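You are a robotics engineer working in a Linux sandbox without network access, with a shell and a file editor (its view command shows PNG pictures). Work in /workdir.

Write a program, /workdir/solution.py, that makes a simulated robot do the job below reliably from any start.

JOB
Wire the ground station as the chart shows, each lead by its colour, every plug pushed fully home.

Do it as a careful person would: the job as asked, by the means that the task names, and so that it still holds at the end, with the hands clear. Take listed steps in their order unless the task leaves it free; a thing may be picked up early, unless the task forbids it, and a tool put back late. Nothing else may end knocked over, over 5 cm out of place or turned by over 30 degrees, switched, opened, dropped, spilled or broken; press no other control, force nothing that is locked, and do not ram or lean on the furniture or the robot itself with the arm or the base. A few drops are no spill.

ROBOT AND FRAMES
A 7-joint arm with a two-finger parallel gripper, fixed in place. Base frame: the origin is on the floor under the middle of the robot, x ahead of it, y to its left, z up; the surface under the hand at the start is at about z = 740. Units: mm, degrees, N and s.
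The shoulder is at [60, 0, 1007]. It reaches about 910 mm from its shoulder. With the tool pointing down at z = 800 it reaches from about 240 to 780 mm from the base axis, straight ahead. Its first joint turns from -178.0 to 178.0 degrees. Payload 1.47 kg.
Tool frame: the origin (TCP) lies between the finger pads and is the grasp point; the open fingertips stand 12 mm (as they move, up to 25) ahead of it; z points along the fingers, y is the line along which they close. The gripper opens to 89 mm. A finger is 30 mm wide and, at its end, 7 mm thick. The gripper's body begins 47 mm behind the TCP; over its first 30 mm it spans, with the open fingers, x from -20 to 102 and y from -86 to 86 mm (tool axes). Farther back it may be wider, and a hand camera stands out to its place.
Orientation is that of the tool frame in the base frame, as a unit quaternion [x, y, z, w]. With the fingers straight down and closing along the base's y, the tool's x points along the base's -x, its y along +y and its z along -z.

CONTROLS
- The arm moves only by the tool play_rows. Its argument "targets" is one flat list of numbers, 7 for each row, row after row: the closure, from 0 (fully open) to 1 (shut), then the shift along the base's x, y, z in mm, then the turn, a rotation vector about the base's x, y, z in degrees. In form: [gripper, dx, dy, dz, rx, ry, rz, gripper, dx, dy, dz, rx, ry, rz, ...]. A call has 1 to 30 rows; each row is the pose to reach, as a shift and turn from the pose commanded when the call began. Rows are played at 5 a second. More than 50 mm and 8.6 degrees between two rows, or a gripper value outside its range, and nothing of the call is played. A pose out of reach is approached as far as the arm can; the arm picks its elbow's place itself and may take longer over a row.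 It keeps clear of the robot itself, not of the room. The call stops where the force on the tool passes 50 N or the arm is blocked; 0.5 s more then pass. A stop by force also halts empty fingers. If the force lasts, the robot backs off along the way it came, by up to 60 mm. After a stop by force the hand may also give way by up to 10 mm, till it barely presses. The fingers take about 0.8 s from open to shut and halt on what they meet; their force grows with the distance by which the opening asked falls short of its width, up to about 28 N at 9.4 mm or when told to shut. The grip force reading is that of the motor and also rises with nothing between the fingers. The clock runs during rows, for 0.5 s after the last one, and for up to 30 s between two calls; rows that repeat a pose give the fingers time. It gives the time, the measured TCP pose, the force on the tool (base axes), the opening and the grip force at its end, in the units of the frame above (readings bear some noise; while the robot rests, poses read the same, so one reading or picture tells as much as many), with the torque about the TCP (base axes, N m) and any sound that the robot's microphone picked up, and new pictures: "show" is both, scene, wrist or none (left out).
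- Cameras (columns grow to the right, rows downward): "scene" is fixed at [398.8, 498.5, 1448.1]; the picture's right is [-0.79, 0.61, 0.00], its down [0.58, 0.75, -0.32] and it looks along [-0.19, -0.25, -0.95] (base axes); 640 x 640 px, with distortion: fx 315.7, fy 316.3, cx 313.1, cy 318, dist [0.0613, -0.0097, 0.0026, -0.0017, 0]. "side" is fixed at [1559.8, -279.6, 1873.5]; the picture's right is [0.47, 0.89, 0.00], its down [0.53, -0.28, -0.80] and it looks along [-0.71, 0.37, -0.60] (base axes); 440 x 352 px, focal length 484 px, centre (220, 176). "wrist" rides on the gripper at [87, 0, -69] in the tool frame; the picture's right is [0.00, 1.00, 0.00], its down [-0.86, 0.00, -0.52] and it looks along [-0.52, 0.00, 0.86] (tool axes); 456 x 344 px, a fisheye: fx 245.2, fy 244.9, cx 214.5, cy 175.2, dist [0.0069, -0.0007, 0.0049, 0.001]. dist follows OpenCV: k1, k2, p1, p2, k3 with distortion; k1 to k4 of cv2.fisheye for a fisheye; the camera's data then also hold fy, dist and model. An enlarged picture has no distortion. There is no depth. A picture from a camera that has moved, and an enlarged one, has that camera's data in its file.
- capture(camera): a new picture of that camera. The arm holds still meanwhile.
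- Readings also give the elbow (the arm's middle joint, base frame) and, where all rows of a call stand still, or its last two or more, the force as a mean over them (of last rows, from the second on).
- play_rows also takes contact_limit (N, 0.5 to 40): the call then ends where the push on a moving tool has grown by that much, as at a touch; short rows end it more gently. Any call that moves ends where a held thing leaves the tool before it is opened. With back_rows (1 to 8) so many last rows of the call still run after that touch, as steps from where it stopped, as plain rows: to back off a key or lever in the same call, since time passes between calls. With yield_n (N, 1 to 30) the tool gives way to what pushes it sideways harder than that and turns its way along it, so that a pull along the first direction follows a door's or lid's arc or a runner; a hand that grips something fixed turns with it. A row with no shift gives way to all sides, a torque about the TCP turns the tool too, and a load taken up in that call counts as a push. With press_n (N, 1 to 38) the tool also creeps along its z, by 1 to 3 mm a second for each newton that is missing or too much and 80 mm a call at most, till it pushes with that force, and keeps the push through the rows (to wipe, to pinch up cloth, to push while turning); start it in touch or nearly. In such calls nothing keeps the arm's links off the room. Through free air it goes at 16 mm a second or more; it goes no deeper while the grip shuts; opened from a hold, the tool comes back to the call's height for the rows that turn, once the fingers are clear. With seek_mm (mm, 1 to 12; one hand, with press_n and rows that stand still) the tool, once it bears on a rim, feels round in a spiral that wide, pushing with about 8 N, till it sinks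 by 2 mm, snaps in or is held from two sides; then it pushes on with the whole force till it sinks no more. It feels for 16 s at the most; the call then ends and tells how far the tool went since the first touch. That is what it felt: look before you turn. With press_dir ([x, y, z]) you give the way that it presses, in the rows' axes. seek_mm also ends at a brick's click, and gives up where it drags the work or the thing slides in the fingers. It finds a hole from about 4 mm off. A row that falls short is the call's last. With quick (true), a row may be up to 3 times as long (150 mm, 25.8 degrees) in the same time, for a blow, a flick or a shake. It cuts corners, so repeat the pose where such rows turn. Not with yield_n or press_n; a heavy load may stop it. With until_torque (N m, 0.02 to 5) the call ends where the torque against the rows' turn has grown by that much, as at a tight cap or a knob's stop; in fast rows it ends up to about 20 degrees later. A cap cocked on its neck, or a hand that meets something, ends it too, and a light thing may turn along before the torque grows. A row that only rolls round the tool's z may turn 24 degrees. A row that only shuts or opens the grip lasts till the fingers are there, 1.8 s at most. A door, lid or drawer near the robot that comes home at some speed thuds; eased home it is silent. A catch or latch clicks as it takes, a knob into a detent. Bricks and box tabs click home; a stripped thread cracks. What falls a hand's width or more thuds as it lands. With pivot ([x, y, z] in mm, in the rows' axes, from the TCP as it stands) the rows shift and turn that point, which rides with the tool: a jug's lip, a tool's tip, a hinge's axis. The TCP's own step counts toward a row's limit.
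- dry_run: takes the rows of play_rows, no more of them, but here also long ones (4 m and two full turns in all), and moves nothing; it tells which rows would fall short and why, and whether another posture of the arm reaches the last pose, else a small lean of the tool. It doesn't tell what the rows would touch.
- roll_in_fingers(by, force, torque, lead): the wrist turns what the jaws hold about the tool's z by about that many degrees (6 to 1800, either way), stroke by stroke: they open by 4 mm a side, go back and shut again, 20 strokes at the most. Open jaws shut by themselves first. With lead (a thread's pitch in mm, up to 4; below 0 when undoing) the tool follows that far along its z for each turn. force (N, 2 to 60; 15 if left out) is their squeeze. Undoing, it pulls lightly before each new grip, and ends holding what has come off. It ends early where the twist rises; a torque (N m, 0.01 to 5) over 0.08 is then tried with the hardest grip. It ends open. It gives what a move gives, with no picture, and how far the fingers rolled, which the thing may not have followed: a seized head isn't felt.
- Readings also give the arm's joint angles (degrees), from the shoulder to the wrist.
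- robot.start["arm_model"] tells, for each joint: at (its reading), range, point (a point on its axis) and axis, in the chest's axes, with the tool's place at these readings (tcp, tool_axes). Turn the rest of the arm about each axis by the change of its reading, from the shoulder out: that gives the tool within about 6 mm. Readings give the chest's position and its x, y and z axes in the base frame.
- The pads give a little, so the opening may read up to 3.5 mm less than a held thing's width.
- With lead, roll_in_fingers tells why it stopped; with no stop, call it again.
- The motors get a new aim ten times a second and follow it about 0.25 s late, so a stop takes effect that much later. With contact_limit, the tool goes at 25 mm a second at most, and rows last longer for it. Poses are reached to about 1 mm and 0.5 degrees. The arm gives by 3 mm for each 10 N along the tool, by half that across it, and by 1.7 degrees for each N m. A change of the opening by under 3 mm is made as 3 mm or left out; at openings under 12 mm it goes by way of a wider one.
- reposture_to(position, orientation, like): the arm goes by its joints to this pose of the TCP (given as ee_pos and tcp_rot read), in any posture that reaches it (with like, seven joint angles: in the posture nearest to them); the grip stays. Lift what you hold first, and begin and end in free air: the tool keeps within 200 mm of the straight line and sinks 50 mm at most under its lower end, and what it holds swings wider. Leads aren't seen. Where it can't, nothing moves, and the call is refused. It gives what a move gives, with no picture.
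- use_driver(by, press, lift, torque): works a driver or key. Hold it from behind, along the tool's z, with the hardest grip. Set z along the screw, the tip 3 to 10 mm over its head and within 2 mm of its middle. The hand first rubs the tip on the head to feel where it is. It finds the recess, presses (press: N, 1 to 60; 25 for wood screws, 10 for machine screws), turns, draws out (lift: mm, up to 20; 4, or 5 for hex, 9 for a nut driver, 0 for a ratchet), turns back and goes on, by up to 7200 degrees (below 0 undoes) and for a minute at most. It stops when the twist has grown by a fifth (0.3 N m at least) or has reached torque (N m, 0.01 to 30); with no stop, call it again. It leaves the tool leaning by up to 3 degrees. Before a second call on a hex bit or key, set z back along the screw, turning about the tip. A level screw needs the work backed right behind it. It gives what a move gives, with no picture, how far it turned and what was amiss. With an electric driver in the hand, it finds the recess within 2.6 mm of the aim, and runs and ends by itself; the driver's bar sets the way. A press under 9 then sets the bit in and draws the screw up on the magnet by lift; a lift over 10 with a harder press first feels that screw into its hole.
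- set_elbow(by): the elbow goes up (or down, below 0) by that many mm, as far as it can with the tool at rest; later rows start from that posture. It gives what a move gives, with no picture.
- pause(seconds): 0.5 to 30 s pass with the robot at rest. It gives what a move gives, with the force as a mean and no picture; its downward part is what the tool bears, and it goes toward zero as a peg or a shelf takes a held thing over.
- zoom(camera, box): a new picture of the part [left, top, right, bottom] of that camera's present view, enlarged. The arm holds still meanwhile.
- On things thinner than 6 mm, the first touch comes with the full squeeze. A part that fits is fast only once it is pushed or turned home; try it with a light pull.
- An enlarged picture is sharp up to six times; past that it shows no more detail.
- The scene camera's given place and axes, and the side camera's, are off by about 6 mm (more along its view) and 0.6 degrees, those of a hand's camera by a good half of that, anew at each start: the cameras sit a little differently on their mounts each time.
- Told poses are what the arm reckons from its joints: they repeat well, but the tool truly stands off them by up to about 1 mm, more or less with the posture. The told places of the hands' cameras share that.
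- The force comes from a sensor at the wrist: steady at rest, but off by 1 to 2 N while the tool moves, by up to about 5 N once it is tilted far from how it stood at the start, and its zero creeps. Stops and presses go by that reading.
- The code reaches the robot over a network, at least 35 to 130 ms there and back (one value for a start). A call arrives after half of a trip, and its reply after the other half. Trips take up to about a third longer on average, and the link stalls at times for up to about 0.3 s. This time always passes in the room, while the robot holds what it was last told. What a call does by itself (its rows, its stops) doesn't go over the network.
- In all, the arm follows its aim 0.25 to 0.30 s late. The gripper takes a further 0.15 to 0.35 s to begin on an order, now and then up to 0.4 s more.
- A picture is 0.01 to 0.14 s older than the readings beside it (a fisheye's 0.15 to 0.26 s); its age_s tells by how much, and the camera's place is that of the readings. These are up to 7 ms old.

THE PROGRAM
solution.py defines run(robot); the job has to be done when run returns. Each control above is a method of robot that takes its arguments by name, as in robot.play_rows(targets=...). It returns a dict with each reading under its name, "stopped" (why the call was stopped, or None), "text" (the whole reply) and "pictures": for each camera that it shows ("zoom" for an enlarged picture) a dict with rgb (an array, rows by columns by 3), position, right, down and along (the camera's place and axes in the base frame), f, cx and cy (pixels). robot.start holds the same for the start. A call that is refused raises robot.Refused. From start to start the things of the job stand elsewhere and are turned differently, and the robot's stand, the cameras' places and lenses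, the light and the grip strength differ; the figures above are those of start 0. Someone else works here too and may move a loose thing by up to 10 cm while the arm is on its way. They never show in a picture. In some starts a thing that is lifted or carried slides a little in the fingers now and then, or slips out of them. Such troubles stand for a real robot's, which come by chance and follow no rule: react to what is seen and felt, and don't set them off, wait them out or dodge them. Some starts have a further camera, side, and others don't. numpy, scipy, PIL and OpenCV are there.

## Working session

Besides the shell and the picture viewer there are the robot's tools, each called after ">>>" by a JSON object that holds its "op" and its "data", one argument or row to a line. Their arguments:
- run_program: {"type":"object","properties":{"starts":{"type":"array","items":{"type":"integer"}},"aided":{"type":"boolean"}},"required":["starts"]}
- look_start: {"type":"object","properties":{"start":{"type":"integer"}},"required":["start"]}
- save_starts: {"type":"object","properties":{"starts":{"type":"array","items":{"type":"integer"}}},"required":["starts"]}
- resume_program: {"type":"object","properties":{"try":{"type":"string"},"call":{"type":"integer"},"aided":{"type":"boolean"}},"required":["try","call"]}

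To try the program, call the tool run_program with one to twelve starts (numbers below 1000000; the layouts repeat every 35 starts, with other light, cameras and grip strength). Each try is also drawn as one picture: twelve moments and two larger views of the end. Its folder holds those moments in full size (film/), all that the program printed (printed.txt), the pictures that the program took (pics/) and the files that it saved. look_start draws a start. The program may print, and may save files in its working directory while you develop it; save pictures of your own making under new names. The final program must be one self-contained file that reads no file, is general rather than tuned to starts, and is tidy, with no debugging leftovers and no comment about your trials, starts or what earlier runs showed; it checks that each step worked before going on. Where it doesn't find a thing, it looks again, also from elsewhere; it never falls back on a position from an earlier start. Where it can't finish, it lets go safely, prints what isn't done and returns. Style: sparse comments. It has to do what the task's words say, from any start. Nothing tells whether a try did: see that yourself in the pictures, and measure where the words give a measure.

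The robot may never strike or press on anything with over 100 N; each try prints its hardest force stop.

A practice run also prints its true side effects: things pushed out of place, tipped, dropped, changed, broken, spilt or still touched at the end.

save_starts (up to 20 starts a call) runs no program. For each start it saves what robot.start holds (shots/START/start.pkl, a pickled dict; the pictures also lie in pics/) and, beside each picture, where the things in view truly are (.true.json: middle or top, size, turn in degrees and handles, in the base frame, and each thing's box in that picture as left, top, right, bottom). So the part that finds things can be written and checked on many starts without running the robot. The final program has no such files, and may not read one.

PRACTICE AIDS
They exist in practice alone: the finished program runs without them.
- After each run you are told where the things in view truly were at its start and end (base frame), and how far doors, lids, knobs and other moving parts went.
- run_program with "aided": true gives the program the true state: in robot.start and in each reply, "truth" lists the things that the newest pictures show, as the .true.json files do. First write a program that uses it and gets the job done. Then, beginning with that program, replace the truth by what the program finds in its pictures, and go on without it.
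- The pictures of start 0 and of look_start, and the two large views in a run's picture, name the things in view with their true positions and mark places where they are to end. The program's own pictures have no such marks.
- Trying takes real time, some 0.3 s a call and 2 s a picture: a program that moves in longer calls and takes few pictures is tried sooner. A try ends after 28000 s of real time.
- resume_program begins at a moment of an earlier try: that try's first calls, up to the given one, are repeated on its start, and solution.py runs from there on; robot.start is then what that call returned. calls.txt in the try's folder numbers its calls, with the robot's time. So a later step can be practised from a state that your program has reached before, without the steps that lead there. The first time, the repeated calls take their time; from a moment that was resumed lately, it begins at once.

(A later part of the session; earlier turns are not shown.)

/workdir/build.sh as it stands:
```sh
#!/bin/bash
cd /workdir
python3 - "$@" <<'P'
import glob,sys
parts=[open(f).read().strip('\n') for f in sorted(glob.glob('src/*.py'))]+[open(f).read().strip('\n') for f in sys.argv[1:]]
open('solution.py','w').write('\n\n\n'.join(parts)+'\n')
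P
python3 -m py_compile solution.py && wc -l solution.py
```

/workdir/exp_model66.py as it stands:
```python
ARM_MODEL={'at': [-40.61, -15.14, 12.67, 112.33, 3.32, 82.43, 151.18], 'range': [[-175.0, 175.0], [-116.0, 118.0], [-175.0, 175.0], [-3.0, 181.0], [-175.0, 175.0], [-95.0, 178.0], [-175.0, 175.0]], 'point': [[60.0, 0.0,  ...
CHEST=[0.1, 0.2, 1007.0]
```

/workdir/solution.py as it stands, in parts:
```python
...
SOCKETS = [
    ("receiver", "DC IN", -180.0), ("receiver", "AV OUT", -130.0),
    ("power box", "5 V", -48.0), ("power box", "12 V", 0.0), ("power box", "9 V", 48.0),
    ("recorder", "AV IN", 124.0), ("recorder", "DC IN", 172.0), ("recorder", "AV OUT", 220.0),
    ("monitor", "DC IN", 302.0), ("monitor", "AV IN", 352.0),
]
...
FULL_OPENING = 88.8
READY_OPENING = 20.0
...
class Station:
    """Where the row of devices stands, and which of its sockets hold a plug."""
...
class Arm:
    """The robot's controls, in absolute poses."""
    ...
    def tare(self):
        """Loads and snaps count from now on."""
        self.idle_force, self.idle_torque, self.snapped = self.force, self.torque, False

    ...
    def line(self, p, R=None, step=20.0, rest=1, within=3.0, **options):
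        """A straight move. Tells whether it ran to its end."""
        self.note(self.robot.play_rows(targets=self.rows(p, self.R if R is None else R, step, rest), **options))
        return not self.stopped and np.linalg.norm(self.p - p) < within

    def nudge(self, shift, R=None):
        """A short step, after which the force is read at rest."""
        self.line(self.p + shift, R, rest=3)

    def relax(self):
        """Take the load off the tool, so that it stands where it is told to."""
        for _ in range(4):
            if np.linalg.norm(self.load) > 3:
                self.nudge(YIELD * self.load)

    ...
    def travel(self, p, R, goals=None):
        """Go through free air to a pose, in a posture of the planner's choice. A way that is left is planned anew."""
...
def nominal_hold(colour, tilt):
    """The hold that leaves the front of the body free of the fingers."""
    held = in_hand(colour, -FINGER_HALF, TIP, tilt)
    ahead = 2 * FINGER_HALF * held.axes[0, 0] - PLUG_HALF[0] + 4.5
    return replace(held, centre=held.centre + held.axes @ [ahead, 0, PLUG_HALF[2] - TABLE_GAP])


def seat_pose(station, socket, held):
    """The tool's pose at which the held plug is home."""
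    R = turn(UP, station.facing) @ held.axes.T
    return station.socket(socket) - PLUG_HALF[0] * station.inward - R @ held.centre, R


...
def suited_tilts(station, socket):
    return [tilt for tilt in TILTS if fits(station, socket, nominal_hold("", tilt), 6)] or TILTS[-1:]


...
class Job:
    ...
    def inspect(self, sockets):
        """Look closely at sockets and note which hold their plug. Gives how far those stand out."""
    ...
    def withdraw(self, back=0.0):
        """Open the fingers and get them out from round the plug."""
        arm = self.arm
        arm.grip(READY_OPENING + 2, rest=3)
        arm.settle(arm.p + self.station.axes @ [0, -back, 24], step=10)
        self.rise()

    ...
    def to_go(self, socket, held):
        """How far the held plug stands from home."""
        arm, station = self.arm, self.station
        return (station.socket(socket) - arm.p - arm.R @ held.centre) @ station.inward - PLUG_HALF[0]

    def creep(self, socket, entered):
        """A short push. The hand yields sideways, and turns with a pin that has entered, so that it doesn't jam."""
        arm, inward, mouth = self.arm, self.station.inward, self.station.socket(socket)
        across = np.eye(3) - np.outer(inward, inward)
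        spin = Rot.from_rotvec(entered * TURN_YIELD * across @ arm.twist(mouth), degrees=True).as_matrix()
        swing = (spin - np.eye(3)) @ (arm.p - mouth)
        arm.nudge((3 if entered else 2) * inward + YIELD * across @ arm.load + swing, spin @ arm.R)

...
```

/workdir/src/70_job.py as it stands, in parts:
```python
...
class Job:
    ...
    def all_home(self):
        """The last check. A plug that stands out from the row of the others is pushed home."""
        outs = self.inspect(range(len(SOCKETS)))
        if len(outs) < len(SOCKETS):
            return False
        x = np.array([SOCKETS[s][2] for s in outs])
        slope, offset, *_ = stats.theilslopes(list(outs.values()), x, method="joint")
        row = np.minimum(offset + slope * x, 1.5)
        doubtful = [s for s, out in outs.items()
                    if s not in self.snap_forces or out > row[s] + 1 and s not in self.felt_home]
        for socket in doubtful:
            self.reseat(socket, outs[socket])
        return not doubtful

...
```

```bash
cd /workdir && cat src/00_head.py; grep -n "def standing_out" -A32 src/*.py | cut -d- -f3- ; cat debug.py
```

```text
"""Wire the ground station as its chart shows.

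The station's frame has x to the right along the fronts of the devices, y into them and z up
from the table; its origin lies under the power box's middle socket.
"""
import itertools
from contextlib import suppress
from dataclasses import dataclass, replace
from functools import cache, cached_property
from typing import NamedTuple

import cv2
import numpy as np
from scipy import ndimage, sparse, stats
from scipy.optimize import least_squares, linear_sum_assignment
from scipy.spatial import ConvexHull, distance
from scipy.spatial.transform import Rotation as Rot

TABLE = 740.0
UP = np.array([0.0, 0.0, 1.0])

HUES = {"red": 0.0, "orange": 21.0, "yellow": 47.0, "blue": 214.0, "purple": 277.0}

# Sockets in the order in which the chart draws them: device, label, place along the front.
SOCKETS = [
    ("receiver", "DC IN", -180.0), ("receiver", "AV OUT", -130.0),
    ("power box", "5 V", -48.0), ("power box", "12 V", 0.0), ("power box", "9 V", 48.0),
    ("recorder", "AV IN", 124.0), ("recorder", "DC IN", 172.0), ("recorder", "AV OUT", 220.0),
    ("monitor", "DC IN", 302.0), ("monitor", "AV IN", 352.0),
]
SOCKET_HEIGHT = 40.0
DEVICES = {
    "receiver": [(-211, 0, 0), (-99, 72, 72)],
    "power box": [(-73, 0, 0), (73, 86, 82)],
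    "recorder": [(99, 0, 0), (245, 76, 72)],
    "monitor": [(271, 0, 0), (433, 46, 182)],
}
ANTENNAS = [(-220, 38, 70), (-152, 82, 155)]
CHART_AND_WALL = [[(-255, 118, 0), (255, 400, 200)], [(-255, 155, 200), (255, 400, 400)],
                  [(-2000, 290, 0), (2000, 400, 2000)]]
FIELD = (-480, -300), (660, 110)
TABLE_EDGE = -244.0
CHART_FOOT, CHART_LEAN = np.array([0.0, 124.0, 88.0]), 20.0

PLUG_HALF = np.array([15.0, 6.5, 6.5])
PLUG_DIAGONAL, PLUG_ROUNDING = 18.4, 2.75
SLEEVE = 10.0
LEAD_LENGTH = 440.0
TAUT = 0.75 * LEAD_LENGTH

FULL_OPENING = 88.8
READY_OPENING = 20.0


class Trouble(Exception):
    """A step didn't work."""


def unit(v):
    v = np.asarray(v, float)
    return v / np.linalg.norm(v)


def wrap(degrees):
    return (degrees + 180.0) % 360.0 - 180.0


def turn(axis, degrees):
    return Rot.from_rotvec(unit(axis) * degrees, degrees=True).as_matrix()


def level(heading):
    return np.array([np.cos(np.radians(heading)), np.sin(np.radians(heading)), 0.0])


def heading_of(v):
    return np.degrees(np.arctan2(v[..., 1], v[..., 0]))


def tool_axes(heading, tilt=0.0, roll=0.0):
    """Fingers down with the camera toward the heading, then leaning back by tilt and to the right by roll."""
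    return Rot.from_euler("ZXY", [heading, 180 + roll, tilt], degrees=True).as_matrix()


def waypoints(poses):
    """Poses in short steps along straight moves through the given ones."""
    steps = [poses[0]]
    for (p, P), (q, Q) in zip(poses, poses[1:]):
        spin = Rot.from_matrix(Q @ P.T).as_rotvec()
        count = int(max(np.linalg.norm(q - p) / 15, np.linalg.norm(spin) / 0.12)) + 1
        steps += [(p + t * (q - p), Rot.from_rotvec(t * spin).as_matrix() @ P) for t in np.arange(1, count + 1) / count]
    return steps


def rot_y(a):
    c, s, o = np.cos(a), np.sin(a), np.zeros_like(a)
    return np.stack([c, o, s, o, o + 1, o, -s, o, c], -1).reshape(np.shape(a) + (3, 3))


def rot_z(a):
    c, s, o = np.cos(a), np.sin(a), np.zeros_like(a)
    return np.stack([c, -s, o, s, c, o, o, o, o + 1], -1).reshape(np.shape(a) + (3, 3))


def corners(low, high):
    return np.array(list(itertools.product(*zip(low, high))), float)


def is_av(socket):
    return SOCKETS[socket][1].startswith("AV")


def pin_length(socket):
    return 14.0 if is_av(socket) else 10.0


def socket_name(socket):
    return " ".join(SOCKETS[socket][:2])


src/50_plugs.py:108:def standing_out(view, station, socket, colour):
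    """How far the plug in a socket stands out from home, in mm; None if no plug of this colour is in it."""
    home = Plug(colour, station.socket(socket) - PLUG_HALF[0] * station.inward, turn(UP, station.facing))
    own, outs = view.colours[colour], np.arange(0, 13, 2)
    covered = own + 0.5 * view.others(colour)
    fills = [view.sample(covered, home.patch(np.arange(-13, 14, 2) - out, (-3, 0, 3))).mean() for out in outs]
    if max(fills) < 0.66:
        return None
    along, across = np.arange(-25, 20, 0.1), np.arange(-8, 8.1, 0.5)
    top = view.sample(own * np.ptp(view.rgb, axis=2), home.patch(along, across, 4))
    body = np.abs(along + outs[np.argmax(fills)]) < 10
    profile = top[np.abs(across - np.average(across, weights=top[:, body].sum(1) + 1e-6)) < 1.6].mean(0)
    return PLUG_HALF[0] - along[profile >= 0.55 * np.median(profile[body])][-1]
import pickle as _pk, time as _time
_LOG = []
_ARM = [None]
_OUT = open('trace.txt', 'w')
def _plain(x):
    return round(float(x), 2) if isinstance(x, (float, np.floating)) else tuple(map(_plain, x)) if isinstance(x, tuple) else x
def _say(*a):
    print(*map(_plain, a), file=_OUT, flush=True)
def trace(*a):
    _say('.', *a)
def keep(tag, **kw):
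    kw = {k: ({a: b for a, b in vars(v).items() if a in ('centre', 'axes', 'colour', 'place')} if isinstance(v, (View, Plug)) else v) for k, v in kw.items()}
    _LOG.append((tag, kw))
def _state():
    s = _ARM[0].planner.station
    return s and (*s.origin[:2], s.facing, set(s.filled))
class _Spy:
    def __init__(s, r): s._r = r; s.start = r.start; s.Refused = r.Refused; s.n = 0; s.clock = 0
    def __getattr__(s, name):
        f = getattr(s._r, name)
        def call(**kw):
            try: rep = f(**kw)
            except s._r.Refused as e:
                _say('   refused', name, str(e)[:80], np.round(kw.get('position', [])), np.round(kw.get('like', []))); raise
            s.n += 1; s.clock = rep.get('clock', s.clock)
            st = _ARM[0].planner.station
            where = rep.get('ee_pos') and (st.local(np.array(rep['ee_pos'])).round(1) if st else rep['ee_pos'])
            if name == 'reposture_to': _say('   #%d %.0fs rp' % (s.n, s.clock), where, np.round(rep['joint angles']).astype(int), 'dq %.0f' % np.abs(np.array(rep['joint angles']) - kw['like']).max(), np.round(kw['like']) if np.abs(np.array(rep['joint angles']) - kw['like']).max() > 12 else '', rep['stopped'] or '', rep.get('heard', ''))
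            if name == 'play_rows': _say('   #%d %.0fs rows' % (s.n, s.clock), where, rep.get('mean force', rep['wrist_force']), rep['opening'], np.round(rep['joint angles']).astype(int), (rep['stopped'] or '').replace('the force on the tool ','').replace('changed by as much as was asked','touch').split(';')[0][:60], rep.get('heard', ''))
            if rep.get('heard') and 'snap' not in rep['heard']: _say('. HEARD', s.n, rep['heard'])
            if name == 'dry_run' and 'short' in rep['text']: _say('   dry', rep['text'][:200].replace('\n', ' '))
            if name in ('capture', 'zoom'):
                a = _ARM[0]
                _say('   #%d pic' % s.n)
                (s.n < 25 or len(a.planner.station.filled) == 10 or name == 'zoom' and a.p[2] < 990) and keep('pic', n=s.n, pic=list(rep['pictures'].values())[0], p=a.p, R=a.R, fix=a.fix, opening=a.opening, station=_state())
            return rep
        return call
_init = Arm.__init__
def _spy_init(self, robot):
    _ARM[0] = self; _init(self, robot)
Arm.__init__ = _spy_init
_overlook = Job.overlook
def _spy_overlook(self, stands):
    wide, enlarged = _overlook(self, stands)
    if len(stands) > 1: self.views = wide + enlarged
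    return wide, enlarged
Job.overlook = _spy_overlook
_survey = Job.survey
def _spy_survey(self):
    plugs = _survey(self)
    trace('survey #%d' % self.arm.robot.n, sorted(self.station.filled), len(plugs))
    keep('survey', n=self.arm.robot.n, pics=[v.picture for v in self.views[:2]], fix=self.arm.fix, station=_state(), plugs=[(p.colour, p.centre, p.heading) for p in plugs])
    return plugs
Job.survey = _spy_survey
_run = run
def run(robot):
    t = _time.time(); c = _time.process_time()
    np.set_printoptions(precision=1, suppress=True, linewidth=200)
    spy = _Spy(robot)
    try: _run(spy)
    finally:
        _pk.dump(_LOG, open('log.pkl', 'wb'))
        _say('. real %.0f s, cpu %.0f s, sim %.0f s' % (_time.time() - t, _time.process_time() - c, spy.clock))
```

```bash
cd /workdir && cut -c1-220 exp_model66.py | head -20; echo ------; cut -c1-200 exp4.py | head -80; echo; cat src/20_kin.py | head -40; grep -n "class Station" -A45 src/40_station.py
```

```text
ARM_MODEL={'at': [-40.61, -15.14, 12.67, 112.33, 3.32, 82.43, 151.18], 'range': [[-175.0, 175.0], [-116.0, 118.0], [-175.0, 175.0], [-3.0, 181.0], [-175.0, 175.0], [-95.0, 178.0], [-175.0, 175.0]], 'point': [[60.0, 0.0, 
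CHEST=[0.1, 0.2, 1007.0]
------
def trace(*a): pass
def keep(*a, **k): pass
def run(robot):
    np.set_printoptions(precision=1, suppress=True, linewidth=200)
    start = dict(robot.start)
    start["pictures"] = robot.capture(camera="wrist")["pictures"]
    start["arm_model"] = ARM_MODEL; start["chest position"] = CHEST
    class Fake:
        def __getattr__(s, n): return getattr(robot, n)
    fake = Fake(); fake.start = start
    arm = Arm(fake); arm.closure = 1.0
    arm.fix = np.array([-2.239, 3.758, 2.068, 0.207, 0.205, 0.254])
    st = arm.planner.station = Station(440.6, -310.63, 0.007); st.filled = {0, 1, 5}
    axes = st.axes
    expected = nominal_hold("purple", 47); socket = 9; pin = 14
    job = Job(arm, st, {"purple": [7, 9]})
    def truth():
        t = robot.capture(camera="wrist")["truth"]
        return [x["centre"] for x in t if " plug" in x["name"] and x["centre"][0] > 400 and x["centre"][2] > 770 and abs(x["centre"][1] - arm.p[1]) < 25]
    arm.line(arm.p - 15 * st.inward)
    for trial in range(6):
        held = measure_hold(arm, expected, socket)
        if not held: print("lost"); return
        seat, R = seat_pose(st, socket, held)
        begin = seat + axes @ [0, -pin - 4.5, 0.3]
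        arm.settle(begin, R, step=5, rest=3)
        arm.tare()
        arm.line(begin + 9.5 * st.inward, R, step=1.5, rest=0, contact_limit=4)
        job.press(socket, held, 35, False)
        out = ["%s left %.1f" % (arm.snapped, job.to_go(socket, held)), truth()]
        for k in range(12):
            f = arm.load @ axes
            if f[1] < -26: break
            arm.nudge(axes @ [0.3 * f[0], 4, 0.3 * f[2]])
        out += ["%.0f N left %.1f" % (f[1], job.to_go(socket, held)), truth()]
        arm.relax()
        out += [truth()]
        print(*out, flush=True)
        if trial == 5: break
        for k in range(14):
            f = arm.load @ axes
            if (seat - arm.p) @ axes[:, 1] > pin + 2: break
            arm.nudge(axes @ [0.3 * f[0], -4, 0.3 * f[2]])
        arm.settle(seat + axes @ [0, -pin - 20, 6], R)
    job.withdraw(8)
    st.filled.add(9)
    job.colours.update({0: "red", 1: "yellow", 5: "yellow"})
    print(job.inspect([0, 1, 5, 9]))
    socket = 0
    held = nominal_hold("red", suited_tilts(st, socket)[0])
    seat, R = seat_pose(st, socket, held)
    grip = seat - 1.5 * st.inward
    arm.grip(READY_OPENING + 2)
    arm.travel(grip + st.axes @ [0, -25, 60], R)
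    arm.line(grip + st.axes @ [0, -7, 22], R, contact_limit=5)
    arm.line(grip, R, step=4, rest=3, contact_limit=5)
    print(truth())
    arm.tare(); arm.grip(0, rest=6)
    for k in range(12):
        f = arm.load @ axes
        print(f, "left %.1f" % job.to_go(socket, held), arm.snapped, truth())
        if f[1] < -28: break
        arm.nudge(axes @ [0.3 * f[0], 3, 0.3 * f[2]])
    arm.relax(); job.withdraw(8)
    print(job.inspect([0]))

class Kinematics:
    """The arm as a chain of z, y, z, y, z, y, z joints, measured from its model."""

    def __init__(self, start):
        model = start["arm_model"]
        R, shift, points = np.eye(3), np.zeros(3), []
        for point, axis, at in zip(np.array(model["point"]), model["axis"], model["at"]):
            points.append(R @ point + shift)
            back = Rot.from_rotvec(-unit(axis) * at, degrees=True).as_matrix()
            shift, R = shift + R @ (point - back @ point), R @ back
        flat = np.array([1.0, 0.0, 1.0])
        self.shoulder = points[1] + start["chest position"]
        self.upper = (points[3] - points[1]) * flat
        self.fore = (points[5] - points[3]) * flat
        self.hand = (R @ model["tcp"] + shift - points[5]) * flat
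        self.mount = np.round(R @ np.transpose(model["tool_axes"]))
        self.limits = np.array(model["range"], float)

    def forward(self, q):
        """Elbow, wrist, TCP and tool axes for joint angles of shape (..., 7)."""
        a = np.moveaxis(np.radians(q), -1, 0)
        R3 = rot_z(a[0]) @ rot_y(a[1]) @ rot_z(a[2])
        R4 = R3 @ rot_y(a[3])
        R6 = R4 @ rot_z(a[4]) @ rot_y(a[5])
        elbow = self.shoulder + R3 @ self.upper
        wrist = elbow + R4 @ self.fore
        return elbow, wrist, wrist + R6 @ self.hand, R6 @ rot_z(a[6]) @ self.mount

    def postures(self, p, R):
        """Joint angles that reach a pose, sampled along the last joint."""
        q7 = np.radians(np.arange(*self.limits[6], 1.5))
        R6 = R @ self.mount.T @ rot_z(-q7)
        reach = p - R6 @ self.hand - self.shoulder
        a, b = np.linalg.norm(self.upper), np.linalg.norm(self.fore)
        bend = ((reach ** 2).sum(1) - a * a - b * b) / (2 * a * b)
        q4 = np.arccos(np.clip(bend, -1, 1)) + np.arctan2(*self.upper[::2]) - np.arctan2(*self.fore[::2])
        v = rot_y(-q4) @ self.upper + self.fore
        w = np.einsum("nji,nj->ni", R6, reach)
        sine = -w[:, 1] / v[:, 0]
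        ok = (np.abs(bend) < 1) & (np.abs(sine) < 1)
```

```bash
cd /workdir && cp solution.py tmp/final_033.py && cat > exp5.py <<'E'
def trace(*a): pass
def keep(*a, **k): pass
def run(robot):
    np.set_printoptions(precision=1, suppress=True, linewidth=200)
    start = dict(robot.start)
    first = robot.capture(camera="wrist")
    start["pictures"] = first["pictures"]
    start["arm_model"] = ARM_MODEL; start["chest position"] = CHEST
    class Fake:
        def __getattr__(s, n): return getattr(robot, n)
    fake = Fake(); fake.start = start
    arm = Arm(fake); arm.closure = 1 - 22 / FULL_OPENING
    side = arm.p[1] > 150
    st, socket, colour = (Station(210, 490, 90), 4, "orange") if side else (Station(440, -260, 0), SOCK, COL)
    arm.planner.station = st
    st.filled = set(range(10))
    axes = st.axes
    job = Job(arm, st, {"red": [0, 3], "yellow": [1, 5], "blue": [2, 6], "orange": [4, 8], "purple": [7, 9]})
    def truth():
        t = robot.capture(camera="wrist")["truth"]
        return [(x["centre"], x["yaw"], x["tilt"]) for x in t if " plug" in x["name"] and np.linalg.norm(x["centre"] - st.socket(socket)) < 25]
    def outs():
        o = job.inspect([s for s in range(10) if SOCKETS[s][0] == SOCKETS[socket][0]])
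        print("outs", {k: round(float(v), 2) for k, v in o.items()})
    outs()
    held = nominal_hold(colour, suited_tilts(st, socket)[0])
    seat, R = seat_pose(st, socket, held)
    grip = seat - 0.5 * st.inward
    arm.grip(READY_OPENING + 2)
    arm.travel(grip + st.axes @ [0, -25, 60], R)
    arm.line(grip + st.axes @ [0, -7, 22], R, contact_limit=5)
    arm.line(grip, R, step=4, rest=3, contact_limit=5)
    print("before", truth())
    arm.tare(); arm.grip(0, rest=6)
    print("gripped", arm.load @ axes, truth())
    for k in range(8):
        f = arm.load @ axes
        if f[1] > 5: break
        arm.nudge(axes @ [0.3 * f[0], -1, 0.3 * f[2]])
        print("pull", arm.load @ axes, "left %.1f" % job.to_go(socket, held), truth())
    arm.relax()
    for k in range(14):
        f = arm.load @ axes
        if f[1] < -30: break
        job.creep(socket, True)
        print("push", arm.load @ axes, "left %.1f" % job.to_go(socket, held), arm.snapped, truth())
    arm.relax()
    print("relaxed", truth())
    arm.grip(22, rest=4)
    print("open", truth())
    job.withdraw(8)
    outs()
SOCK, COL = 5, "yellow"
E
./build.sh exp_model66.py exp5.py; grep -n "class Station" -A22 src/*.py | head -40; tail -2 runs/033_start106/calls.txt runs/033_start131/calls.txt
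```

```text
1894 solution.py
src/10_view.py:102:class Station:
src/10_view.py-103-    """Where the row of devices stands, and which of its sockets hold a plug."""
src/10_view.py-104-
src/10_view.py-105-    def __init__(self, x, y, facing):
src/10_view.py-106-        self.origin, self.facing = np.array([x, y, TABLE]), facing
src/10_view.py-107-        self.axes = np.column_stack([level(facing - 90), level(facing), UP])
src/10_view.py-108-        self.inward = self.axes[:, 1]
src/10_view.py-109-        self.filled = set()
src/10_view.py-110-
src/10_view.py-111-    def local(self, points):
src/10_view.py-112-        return (points - self.origin) @ self.axes
src/10_view.py-113-
src/10_view.py-114-    def base(self, points):
src/10_view.py-115-        return np.asarray(points, float) @ self.axes.T + self.origin
src/10_view.py-116-
src/10_view.py-117-    def socket(self, index):
src/10_view.py-118-        return self.base([SOCKETS[index][2], 0.0, SOCKET_HEIGHT])
src/10_view.py-119-
src/10_view.py-120-    def plug_box(self, index):
src/10_view.py-121-        x = SOCKETS[index][2]
src/10_view.py-122-        return [(x - 7, -42, SOCKET_HEIGHT - 7), (x + 7, 0, SOCKET_HEIGHT + 7)]
src/10_view.py-123-
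src/10_view.py-124-    def boxes(self):tail: option used in invalid context -- 2
```

>>> {"op": "resume_program", "data": {
  "try": "033_start113",
  "call": 816,
  "aided": true
}}

```text
start 113: the program ran to its end; ended at 1298 s after 51 calls; force stops 0; side effects: none; picture: runs/034_start113/film.png
truly, at the start (base frame, mm): red lead middle [239.0, 303.0, 743.0]; red plug middle [-3.0, 318.0, 746.0], turned 86.0 degrees; red plug middle [482.0, 292.0, 746.0], turned -93.0 degrees; yellow lead middle [392.0, 308.0, 743.0]; yellow plug middle [147.0, 318.0, 746.0], turned 87.0 degrees; yellow plug middle [636.0, 298.0, 746.0], turned -92.0 degrees; blue lead middle [342.0, 438.0, 743.0]; blue plug middle [99.0, 451.0, 746.0], turned 87.0 degrees; blue plug middle [584.0, 425.0, 746.0], turned -93.0 degrees; orange lead middle [324.0, 365.0, 743.0]; orange plug middle [83.0, 389.0, 747.0], turned 81.0 degrees; orange plug middle [565.0, 366.0, 746.0], turned -92.0 degrees; purple lead middle [234.0, 388.0, 743.0]; purple plug middle [-8.0, 360.0, 746.0], turned 92.0 degrees; purple plug middle [478.0, 398.0, 746.0], turned -88.0 degrees
truly, at the end (base frame, mm): red lead middle [180.0, 327.0, 753.0]; red plug middle [30.0, 475.0, 780.0], turned 0.0 degrees; red plug middle [409.0, 287.0, 747.0], turned -91.0 degrees; yellow lead middle [199.0, 363.0, 752.0]; yellow plug middle [80.0, 477.0, 780.0], turned 0.0 degrees; yellow plug middle [406.0, 421.0, 747.0], turned -64.0 degrees; blue lead middle [256.0, 359.0, 755.0]; blue plug middle [162.0, 475.0, 780.0], turned 0.0 degrees; blue plug middle [382.0, 475.0, 780.0], turned 0.0 degrees; orange lead middle [437.0, 410.0, 766.0]; orange plug middle [258.0, 475.0, 780.0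], turned 0.0 degrees; orange plug middle [512.0, 475.0, 780.0], turned 0.0 degrees; purple lead middle [281.0, 281.0, 746.0]; purple plug middle [166.0, 411.0, 751.0], turned 22.0 degrees; purple plug middle [445.0, 359.0, 748.0], turned -40.0 degrees
outs {2: 3.0, 4: 3.2}
before [([259.0, 474.0, 780.0], 3.0, 91)]
gripped [-0.  -0.3  0.2] [([258.0, 474.0, 780.0], 0.0, 91)]
pull [1.5 2.5 0.2] left 0.5 [([258.0, 474.0, 780.0], 0.0, 91)]
pull [1.  3.8 0.2] left 0.5 [([258.0, 474.0, 780.0], 0.0, 91)]
pull [1.5 6.7 0.2] left 0.5 [([258.0, 474.0, 780.0], 0.0, 91)]
push [-2.1 -4.2  0.4] left 0.4 False [([258.0, 474.0, 780.0], 0.0, 90)]
push [-1.6 -9.8  2.8] left 0.4 False [([258.0, 474.0, 780.0], 0.0, 90)]
push [ -1.7 -14.8   3.5] left 0.3 False [([258.0, 474.0, 780.0], 0.0, 90)]
push [ -0.7 -18.3   3.9] left -0.2 False [([258.0, 475.0, 780.0], 0.0, 90)]
push [ -1.1 -24.3   4.8] left -0.2 False [([258.0, 475.0, 780.0], 0.0, 90)]
push [ -0.4 -27.    4.6] left -0.1 False [([258.0, 475.0, 780.0], 0.0, 91)]
push [ -0.2 -31.4   3.1] left -0.4 False [([258.0, 475.0, 780.0], 0.0, 90)]
relaxed [([258.0, 475.0, 780.0], 0.0, 91)]
open [([258.0, 475.0, 780.0], 0.0, 91)]
outs {2: 3.8, 4: 3.7}
```

```bash
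cd /workdir && cat > tmp/t50.py <<'E'
import glob,re,sys
for d in sorted(glob.glob(sys.argv[1])):
    print(d)
    seq=[];name=''
    for l in open(d+'/trace.txt'):
        if l.startswith('. === next'): name=l[11:].strip()
        m=re.match(r'\. (push|firm) left (\S+) \[\s*(\S+)\s+(\S+)\s+(\S+?)\s*\]',l)
        if m: seq.append('%s%s/%.0f'%('' if m[1]=='push' else 'F',m[2],-float(m[4])))
        if l.startswith('. tried'):
            k=[i for i,s in enumerate(seq) if s[0]=='F']
            if 'force 0 1' in l: print('  %-9s'%name,' '.join(seq[(k[0] if k else len(seq))-3:]), '| after',l.split('left')[1].split()[0])
            seq=[]
E
python3 tmp/t50.py 'runs/032*[1598]'
```

```text
runs/032_start11
  yellow 1  5.4/13 4.7/16 0.7/13 F0.6/20 F0.6/25 | after 0.8
  yellow 5  4.9/14 4.5/19 0.4/15 F-0.3/21 F-0.3/26 | after -0.0
  red 0     5.5/9 4.6/13 0.2/10 F0.1/17 F0.1/20 | after 0.3
  purple 9  3.8/22 3.3/25 -0.8/20 F-0.9/26 F-1.0/32 | after -0.9
  purple 7  5.0/13 3.2/15 0.6/15 F0.3/19 F0.3/24 | after 0.1
  red 3     5.2/15 3.0/16 0.6/17 F0.7/23 | after 0.8
  orange 8  4.3/8 2.1/10 -0.2/10 F-0.3/15 F-0.6/20 | after -0.6
  orange 4  5.5/14 4.6/19 0.4/15 F0.4/22 F0.4/26 | after 0.3
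  blue 2    5.9/8 4.9/13 1.5/12 F0.6/17 F0.5/21 | after 0.8
  blue 6    4.5/15 1.7/15 -0.0/16 F-0.0/23 | after 0.1
runs/032_start35
  red 0     4.6/16 4.4/18 0.2/16 F0.2/22 F0.1/26 | after 0.2
  yellow 1  4.6/9 2.8/10 0.4/10 F0.0/15 F-0.0/22 | after 0.1
  yellow 5  5.2/13 4.3/17 0.5/15 F-0.2/17 F-0.2/22 F-0.3/26 | after -0.0
  red 3     4.7/15 2.1/15 0.7/17 F0.6/23 | after 0.3
  purple 9  4.5/11 3.7/14 0.1/11 F-0.3/15 F-0.4/21 | after -0.5
  purple 7  4.8/12 4.0/16 0.3/12 F0.3/18 F0.2/21 | after 0.4
  orange 4  5.0/15 4.3/18 -0.0/15 F-0.0/22 F-0.2/26 | after 0.2
  orange 8  4.3/8 2.8/10 0.1/10 F-0.1/14 F-0.2/20 | after -0.3
  blue 2    5.2/12 4.5/15 0.8/13 F0.2/17 F0.2/24 | after 0.4
  blue 6    5.6/8 3.7/11 1.7/11 F0.6/14 F0.5/17 F0.4/22 | after 0.2
runs/032_start38
  red 0     4.6/15 3.8/20 0.4/16 F-0.5/22 F-0.5/25 | after -0.2
  yellow 1  5.2/8 3.8/12 0.2/10 F-0.2/14 F-0.4/19 | after -0.3
  yellow 5  4.4/9 2.0/9 -0.1/10 F-0.2/16 F-0.2/20 | after -0.4
  purple 9  4.6/20 4.4/25 -0.1/23 F-0.2/27 F-0.2/32 | after -0.3
  purple 7  5.1/9 2.8/9 0.8/10 F0.8/16 F0.8/19 | after 0.9
  red 3     4.3/15 1.7/15 -0.1/17 F-0.2/22 | after 0.3
  orange 8  4.4/14 1.8/15 0.2/17 F0.1/23 | after 0.2
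  orange 4  5.2/9 1.6/9 -0.0/10 F-0.1/16 F0.1/22 | after 0.0
  blue 6    4.9/9 2.0/10 0.4/12 F0.4/16 F0.3/22 | after 0.3
  blue 2    5.0/10 4.1/14 0.1/10 F0.1/15 F0.3/22 | after 0.2
runs/032_start69
  red 0     3.8/16 3.2/20 -0.8/17 F-0.8/23 F-1.0/28 | after -1.0
  yellow 1  3.7/8 1.3/8 -1.0/9 F-1.1/15 F-0.7/19 | after -1.0
  yellow 5  6.1/14 5.5/18 1.9/15 F1.6/20 F1.2/25 | after 1.5
  orange 8  6.6/15 5.6/18 2.7/16 F2.0/21 F1.9/25 | after 1.8
  orange 4  5.5/10 5.0/13 1.7/13 F0.6/15 F0.6/22 | after 0.6
  purple 9  7.6/6 6.4/8 3.4/9 F2.7/12 F2.7/17 F2.6/22 | after 2.6
  purple 7  6.2/17 3.2/17 1.3/17 F1.3/21 F1.1/26 | after 0.8
  red 3     4.3/11 2.3/13 -0.2/13 F-0.2/19 | after -0.1
  blue 2    3.8/10 1.6/10 -0.3/12 F-0.3/18 F-0.4/22 | after -0.3
  blue 6    5.2/11 4.4/15 0.8/13 F0.4/18 F0.3/21 | after 0.2
```

```bash
cd /workdir && cat > tmp/t51.py <<'E'
import glob,re,sys,numpy as np
from scipy import stats
X=np.array([-180,-130,-48,0,48,124,172,220,302,352.])
allr=[]
for d in sorted(sum((glob.glob(a) for a in sys.argv[1:]),[])):
    L=[l.split() for l in open(d+'/trace.txt') if l.startswith('. inspect')][-10:]
    o=np.array([float(l[3]) for l in L])
    s,c,*_=stats.theilslopes(o,X,method='joint')
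    r=o-np.minimum(c+s*X,1.5); allr+=list(r)
    print(d[5:].ljust(12),'row %.1f..%.1f'%(c+s*X[0],c+s*X[-1]),np.round(r,1))
print(np.std(allr),np.percentile(allr,[5,50,90,95,99]))
E
python3 tmp/t51.py 'runs/029*' 'runs/032*'
```

```text
029_start11  row 0.1..-0.6 [-0.1 -0.2  0.3  0.1  1.  -0.  -0.2  0.2  0.  -0.1]
029_start16  row 0.2..-0.1 [ 0.2  0.  -0.3 -0.  -0.2  0.1  0.5 -0.1  0.4 -0.2]
029_start22  row -0.1..0.5 [ 0.  -0.  -0.1  0.4 -0.  -0.4  0.3  0.1 -0.1  0. ]
029_start6   row -0.3..0.4 [-0.1 -0.2  0.1  0.4  0.8 -0.1  0.1  1.1 -0.2 -0.2]
029_start66  row 0.3..-0.3 [ 0.  -0.  -0.1  0.   0.2 -0.1  0.1  0.3 -0.1 -0.1]
029_start69  row -1.3..-0.6 [ 0.8  1.1 -0.4 -0.2  0.  -0.4 -0.4 -0.   0.6  0.7]
032_start11  row -0.2..-1.1 [-0.1 -0.   0.1  0.  -0.   0.1  0.1  0.3 -0.3 -0.1]
032_start35  row -0.0..-0.7 [ 0.   0.2 -0.  -0.2 -0.  -0.1 -0.4  0.   0.   0.1]
032_start38  row -0.2..0.2 [ 0.   0.3 -0.3 -0.1 -0.   0.1 -0.2  0.   0.1 -0.1]
032_start42  row -0.5..-0.8 [-0.  -0.2 -0.2  0.2  0.4  0.1 -0.2 -0.3  0.1  0. ]
032_start43  row -1.2..-1.0 [ 0.   0.  -0.  -0.3 -0.2  0.1  0.1 -0.   0.   0. ]
032_start69  row -1.2..-0.1 [ 0.   0.4 -0.3 -0.3 -0.3  0.5  0.2  0.5 -0.  -0. ]
0.28114478201691934 [-0.28432843  0.          0.40060844  0.5775      1.04507682]
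```

```bash
cd /workdir && sed -i 's/out > row\[s\] + 1 and s not in self.felt_home/out > row[s] + 0.6 and s not in self.felt_home/' src/70_job.py && grep -n "0.6 and s not" src/70_job.py && ./build.sh debug.py && cat rs.py | head -30
```

```text
130:                    if s not in self.snap_forces or out > row[s] + 0.6 and s not in self.felt_home]
1900 solution.py
import sys,re,glob
# one line per round
for run in sys.argv[1:]:
    out=[];cur=None
    for l in open(run+'/trace.txt'):
        if not l.startswith('.'): continue
        l=l[2:].strip()
        if l.startswith('survey'): n=l.split()[1]
        if l.startswith('=== next'): cur=[n,l[9:]]; out.append(cur); continue
        if cur is None: continue
        if l.startswith('option'): continue
        if l.startswith('close'):
            m=re.search(r"\(\((.*?)\), ([\d.]+), 'clutter', ([\d.]+)",l); cur.append('(%s) c%s/%s'%(m.group(1).replace(' ',''),m.group(2),m.group(3)) if m else 'nograsp')
        elif l.startswith('tug plan'): cur.append('notug' if 'None' in l else 'tug'+re.sub(r'array|\s|\.\d','',l[8:]))
        elif l.startswith('tug ended'): cur.append('TUG'+('!' if 'stopped' in l else ''))
        elif l.startswith('touch'): cur.append('t'+l[6:])
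        elif l.startswith('opening'): cur.append('o'+l[8:])
        elif l.startswith('tried'): cur.append('IN' if l.split()[7]!='0' else 'x')
        elif l.startswith('lay down'): cur.append('laid'+re.sub(r'\s+',',',re.sub(r'\.\d*','',l[12:])))
        elif l.startswith('TROUBLE'): cur.append('!'+l[8:].replace('the ','')[:28])
        elif l.startswith(('CAUGHT','reseat','NOT AT','missing','no way',"hover p",'real')): cur.append(l[:34] if l[0] in 'rC' else l[:9])
    print('==',run,len(out))
    for c in out:
        if c[-1]!='IN' or 'x' in c or len(c)>7: print(' '.join(c))
```

>>> {"op": "run_program", "data": {
  "starts": [113,131,106,142,145,150]
}}

```text
start 113: the program ran to its end; ended at 1122 s after 756 calls; force stops 0; side effects: none; picture: runs/035_start113/film.png
truly, at the start (base frame, mm): red lead middle [239.0, 303.0, 743.0]; red plug middle [-3.0, 318.0, 746.0], turned 86.0 degrees; red plug middle [482.0, 292.0, 746.0], turned -93.0 degrees; yellow lead middle [392.0, 308.0, 743.0]; yellow plug middle [147.0, 318.0, 746.0], turned 87.0 degrees; yellow plug middle [636.0, 298.0, 746.0], turned -92.0 degrees; blue lead middle [342.0, 438.0, 743.0]; blue plug middle [99.0, 451.0, 746.0], turned 87.0 degrees; blue plug middle [584.0, 425.0, 746.0], turned -93.0 degrees; orange lead middle [324.0, 365.0, 743.0]; orange plug middle [83.0, 389.0, 747.0], turned 81.0 degrees; orange plug middle [565.0, 366.0, 746.0], turned -92.0 degrees; purple lead middle [234.0, 388.0, 743.0]; purple plug middle [-8.0, 360.0, 746.0], turned 92.0 degrees; purple plug middle [478.0, 398.0, 746.0], turned -88.0 degrees
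truly, at the end (base frame, mm): red lead middle [118.0, 353.0, 758.0]; red plug middle [30.0, 475.0, 780.0], turned 0.0 degrees; red plug middle [210.0, 475.0, 780.0], turned 0.0 degrees; yellow lead middle [243.0, 380.0, 762.0]; yellow plug middle [80.0, 477.0, 780.0], turned 1.0 degrees; yellow plug middle [334.0, 477.0, 780.0], turned 0.0 degrees; blue lead middle [283.0, 362.0, 755.0]; blue plug middle [162.0, 475.0, 780.0], turned 0.0 degrees; blue plug middle [382.0, 475.0, 780.0], turned 0.0 degrees; orange lead middle [442.0, 414.0, 765.0]; orange plug middle [258.0, 475.0, 780.0], turned 0.0 degrees; orange plug middle [512.0, 475.0, 780.0], turned -1.0 degrees; purple lead middle [448.0, 369.0, 757.0]; purple plug middle [430.0, 477.0, 780.0], turned 0.0 degrees; purple plug middle [562.0, 477.0, 780.0], turned 0.0 degrees
All leads are plugged in as the chart shows.

start 131: the program ran to its end; ended at 952 s after 615 calls; force stops 0; side effects: none; picture: runs/035_start131/film.png
truly, at the start (base frame, mm): red lead middle [258.0, -232.0, 743.0]; red plug middle [289.0, 8.0, 746.0], turned -8.0 degrees; red plug middle [240.0, -474.0, 746.0], turned 174.0 degrees; yellow lead middle [279.0, -408.0, 743.0]; yellow plug middle [279.0, -163.0, 746.0], turned 0.0 degrees; yellow plug middle [280.0, -653.0, 746.0], turned -180.0 degrees; blue lead middle [337.0, -223.0, 743.0]; blue plug middle [359.0, 19.0, 746.0], turned -5.0 degrees; blue plug middle [314.0, -464.0, 746.0], turned 175.0 degrees; orange lead middle [370.0, -472.0, 743.0]; orange plug middle [384.0, -231.0, 746.0], turned -12.0 degrees; orange plug middle [388.0, -713.0, 746.0], turned -174.0 degrees; purple lead middle [397.0, -223.0, 743.0]; purple plug middle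 [405.0, 22.0, 746.0], turned -2.0 degrees; purple plug middle [390.0, -468.0, 746.0], turned 178.0 degrees
truly, at the end (base frame, mm): red lead middle [303.0, -170.0, 758.0]; red plug middle [425.0, -80.0, 780.0], turned -90.0 degrees; red plug middle [425.0, -260.0, 780.0], turned -90.0 degrees; yellow lead middle [316.0, -271.0, 757.0]; yellow plug middle [427.0, -130.0, 780.0], turned -90.0 degrees; yellow plug middle [427.0, -384.0, 780.0], turned -89.0 degrees; blue lead middle [307.0, -320.0, 758.0]; blue plug middle [425.0, -212.0, 780.0], turned -90.0 degrees; blue plug middle [425.0, -432.0, 780.0], turned -90.0 degrees; orange lead middle [315.0, -445.0, 757.0]; orange plug middle [425.0, -308.0, 780.0], turned -89.0 degrees; orange plug middle [425.0, -562.0, 780.0], turned -90.0 degrees; purple lead middle [334.0, -491.0, 759.0]; purple plug middle [427.0, -480.0, 780.0], turned -91.0 degrees; purple plug middle [427.0, -612.0, 780.0], turned -90.0 degrees
All leads are plugged in as the chart shows.

start 106: the program ran to its end; ended at 1057 s after 691 calls; force stops 0; side effects: none; picture: runs/035_start106/film.png
truly, at the start (base frame, mm): red lead middle [242.0, -314.0, 743.0]; red plug middle [255.0, -72.0, 746.0], turned -3.0 degrees; red plug middle [228.0, -556.0, 746.0], turned 177.0 degrees; yellow lead middle [296.0, -388.0, 744.0]; yellow plug middle [320.0, -145.0, 746.0], turned -11.0 degrees; yellow plug middle [297.0, -632.0, 746.0], turned -179.0 degrees; blue lead middle [285.0, -217.0, 743.0]; blue plug middle [264.0, 25.0, 746.0], turned 4.0 degrees; blue plug middle [306.0, -459.0, 746.0], turned -175.0 degrees; orange lead middle [361.0, -432.0, 743.0]; orange plug middle [377.0, -189.0, 746.0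], turned -4.0 degrees; orange plug middle [344.0, -674.0, 746.0], turned 176.0 degrees; purple lead middle [392.0, -258.0, 743.0]; purple plug middle [381.0, -13.0, 746.0], turned 3.0 degrees; purple plug middle [402.0, -503.0, 746.0], turned -178.0 degrees
truly, at the end (base frame, mm): red lead middle [317.0, -200.0, 758.0]; red plug middle [425.0, -80.0, 780.0], turned -90.0 degrees; red plug middle [425.0, -260.0, 780.0], turned -90.0 degrees; yellow lead middle [321.0, -280.0, 758.0]; yellow plug middle [427.0, -130.0, 780.0], turned -90.0 degrees; yellow plug middle [427.0, -384.0, 780.0], turned -90.0 degrees; blue lead middle [321.0, -286.0, 760.0]; blue plug middle [425.0, -212.0, 780.0], turned -91.0 degrees; blue plug middle [424.0, -432.0, 779.0], turned -89.0 degrees; orange lead middle [326.0, -457.0, 754.0]; orange plug middle [425.0, -308.0, 780.0], turned -90.0 degrees; orange plug middle [425.0, -562.0, 780.0], turned -90.0 degrees; purple lead middle [304.0, -522.0, 757.0]; purple plug middle [427.0, -480.0, 780.0], turned -90.0 degrees; purple plug middle [427.0, -612.0, 780.0], turned -90.0 degrees
All leads are plugged in as the chart shows.

start 142: the program ran to its end; ended at 878 s after 572 calls; force stops 0; side effects: none; picture: runs/035_start142/film.png
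truly, at the start (base frame, mm): red lead middle [255.0, 359.0, 743.0]; red plug middle [13.0, 371.0, 746.0], turned 85.0 degrees; red plug middle [498.0, 350.0, 746.0], turned -93.0 degrees; yellow lead middle [379.0, 382.0, 743.0]; yellow plug middle [134.0, 375.0, 746.0], turned 95.0 degrees; yellow plug middle [624.0, 388.0, 746.0], turned -88.0 degrees; blue lead middle [146.0, 433.0, 743.0]; blue plug middle [-95.0, 460.0, 746.0], turned 85.0 degrees; blue plug middle [387.0, 405.0, 746.0], turned -96.0 degrees; orange lead middle [336.0, 417.0, 745.0]; orange plug middle [105.0, 347.0, 747.0], turned 110.0 degrees; orange plug middle [575.0, 446.0, 746.0], turned -89.0 degrees; purple lead middle [190.0, 475.0, 744.0]; purple plug middle [-41.0, 408.0, 747.0], turned 109.0 degrees; purple plug middle [431.0, 485.0, 746.0], turned -87.0 degrees
truly, at the end (base frame, mm): red lead middle [119.0, 403.0, 758.0]; red plug middle [30.0, 524.0, 780.0], turned 0.0 degrees; red plug middle [210.0, 525.0, 780.0], turned 0.0 degrees; yellow lead middle [235.0, 424.0, 760.0]; yellow plug middle [80.0, 527.0, 780.0], turned 1.0 degrees; yellow plug middle [334.0, 527.0, 780.0], turned 1.0 degrees; blue lead middle [271.0, 407.0, 759.0]; blue plug middle [162.0, 525.0, 780.0], turned 0.0 degrees; blue plug middle [382.0, 524.0, 780.0], turned 0.0 degrees; orange lead middle [387.0, 416.0, 757.0]; orange plug middle [258.0, 525.0, 780.0], turned 0.0 degrees; orange plug middle [512.0, 525.0, 780.0], turned 34.0 degrees; purple lead middle [448.0, 422.0, 760.0]; purple plug middle [430.0, 527.0, 780.0], turned -1.0 degrees; purple plug middle [562.0, 527.0, 780.0], turned 0.0 degrees
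All leads are plugged in as the chart shows.

start 145: the program ran to its end; ended at 889 s after 571 calls; force stops 0; side effects: none; picture: runs/035_start145/film.png
truly, at the start (base frame, mm): red lead middle [290.0, 291.0, 743.0]; red plug middle [48.0, 305.0, 746.0], turned 87.0 degrees; red plug middle [532.0, 277.0, 746.0], turned -93.0 degrees; yellow lead middle [482.0, 404.0, 744.0]; yellow plug middle [245.0, 468.0, 747.0], turned 73.0 degrees; yellow plug middle [721.0, 352.0, 746.0], turned -102.0 degrees; blue lead middle [364.0, 336.0, 743.0]; blue plug middle [122.0, 325.0, 746.0], turned 93.0 degrees; blue plug middle [606.0, 347.0, 746.0], turned -87.0 degrees; orange lead middle [407.0, 441.0, 743.0]; orange plug middle [165.0, 434.0, 747.0], turned 98.0 degrees; orange plug middle [649.0, 431.0, 746.0], turned -92.0 degrees; purple lead middle [248.0, 446.0, 743.0]; purple plug middle [5.0, 468.0, 746.0], turned 85.0 degrees; purple plug middle [492.0, 424.0, 746.0], turned -95.0 degrees
truly, at the end (base frame, mm): red lead middle [168.0, 353.0, 758.0]; red plug middle [80.0, 475.0, 780.0], turned 0.0 degrees; red plug middle [260.0, 475.0, 780.0], turned 0.0 degrees; yellow lead middle [281.0, 372.0, 756.0]; yellow plug middle [130.0, 477.0, 780.0], turned 0.0 degrees; yellow plug middle [384.0, 477.0, 780.0], turned 0.0 degrees; blue lead middle [323.0, 357.0, 758.0]; blue plug middle [212.0, 475.0, 780.0], turned 0.0 degrees; blue plug middle [432.0, 475.0, 780.0], turned 0.0 degrees; orange lead middle [447.0, 368.0, 757.0]; orange plug middle [308.0, 475.0, 780.0], turned 0.0 degrees; orange plug middle [562.0, 475.0, 780.0], turned 0.0 degrees; purple lead middle [491.0, 378.0, 758.0]; purple plug middle [480.0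, 477.0, 780.0], turned 0.0 degrees; purple plug middle [612.0, 477.0, 780.0], turned 0.0 degrees
All leads are plugged in as the chart shows.

start 150: the program ran to its end; ended at 888 s after 601 calls; force stops 0; side effects: none; picture: runs/035_start150/film.png
truly, at the start (base frame, mm): red lead middle [255.0, 345.0, 743.0]; red plug middle [13.0, 364.0, 746.0], turned 86.0 degrees; red plug middle [497.0, 326.0, 746.0], turned -95.0 degrees; yellow lead middle [436.0, 412.0, 743.0]; yellow plug middle [192.0, 382.0, 746.0], turned 96.0 degrees; yellow plug middle [679.0, 440.0, 746.0], turned -83.0 degrees; blue lead middle [149.0, 411.0, 743.0]; blue plug middle [-93.0, 426.0, 746.0], turned 87.0 degrees; blue plug middle [387.0, 372.0, 747.0], turned -109.0 degrees; orange lead middle [386.0, 505.0, 743.0]; orange plug middle [143.0, 498.0, 746.0], turned 92.0 degrees; orange plug middle [628.0, 512.0, 746.0], turned -88.0 degrees; purple lead middle [247.0, 448.0, 743.0]; purple plug middle [2.0, 448.0, 746.0], turned 90.0 degrees; purple plug middle [492.0, 449.0, 746.0], turned -90.0 degrees
truly, at the end (base frame, mm): red lead middle [151.0, 416.0, 756.0]; red plug middle [30.0, 525.0, 780.0], turned 0.0 degrees; red plug middle [210.0, 525.0, 780.0], turned 0.0 degrees; yellow lead middle [227.0, 421.0, 757.0]; yellow plug middle [80.0, 527.0, 780.0], turned 0.0 degrees; yellow plug middle [334.0, 527.0, 780.0], turned 0.0 degrees; blue lead middle [243.0, 419.0, 757.0]; blue plug middle [162.0, 525.0, 780.0], turned 0.0 degrees; blue plug middle [382.0, 525.0, 780.0], turned 0.0 degrees; orange lead middle [363.0, 432.0, 758.0]; orange plug middle [257.0, 525.0, 780.0], turned -1.0 degrees; orange plug middle [512.0, 525.0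, 780.0], turned 5.0 degrees; purple lead middle [431.0, 435.0, 764.0]; purple plug middle [430.0, 527.0, 780.0], turned -1.0 degrees; purple plug middle [562.0, 527.0, 780.0], turned 0.0 degrees
All leads are plugged in as the chart shows.
```

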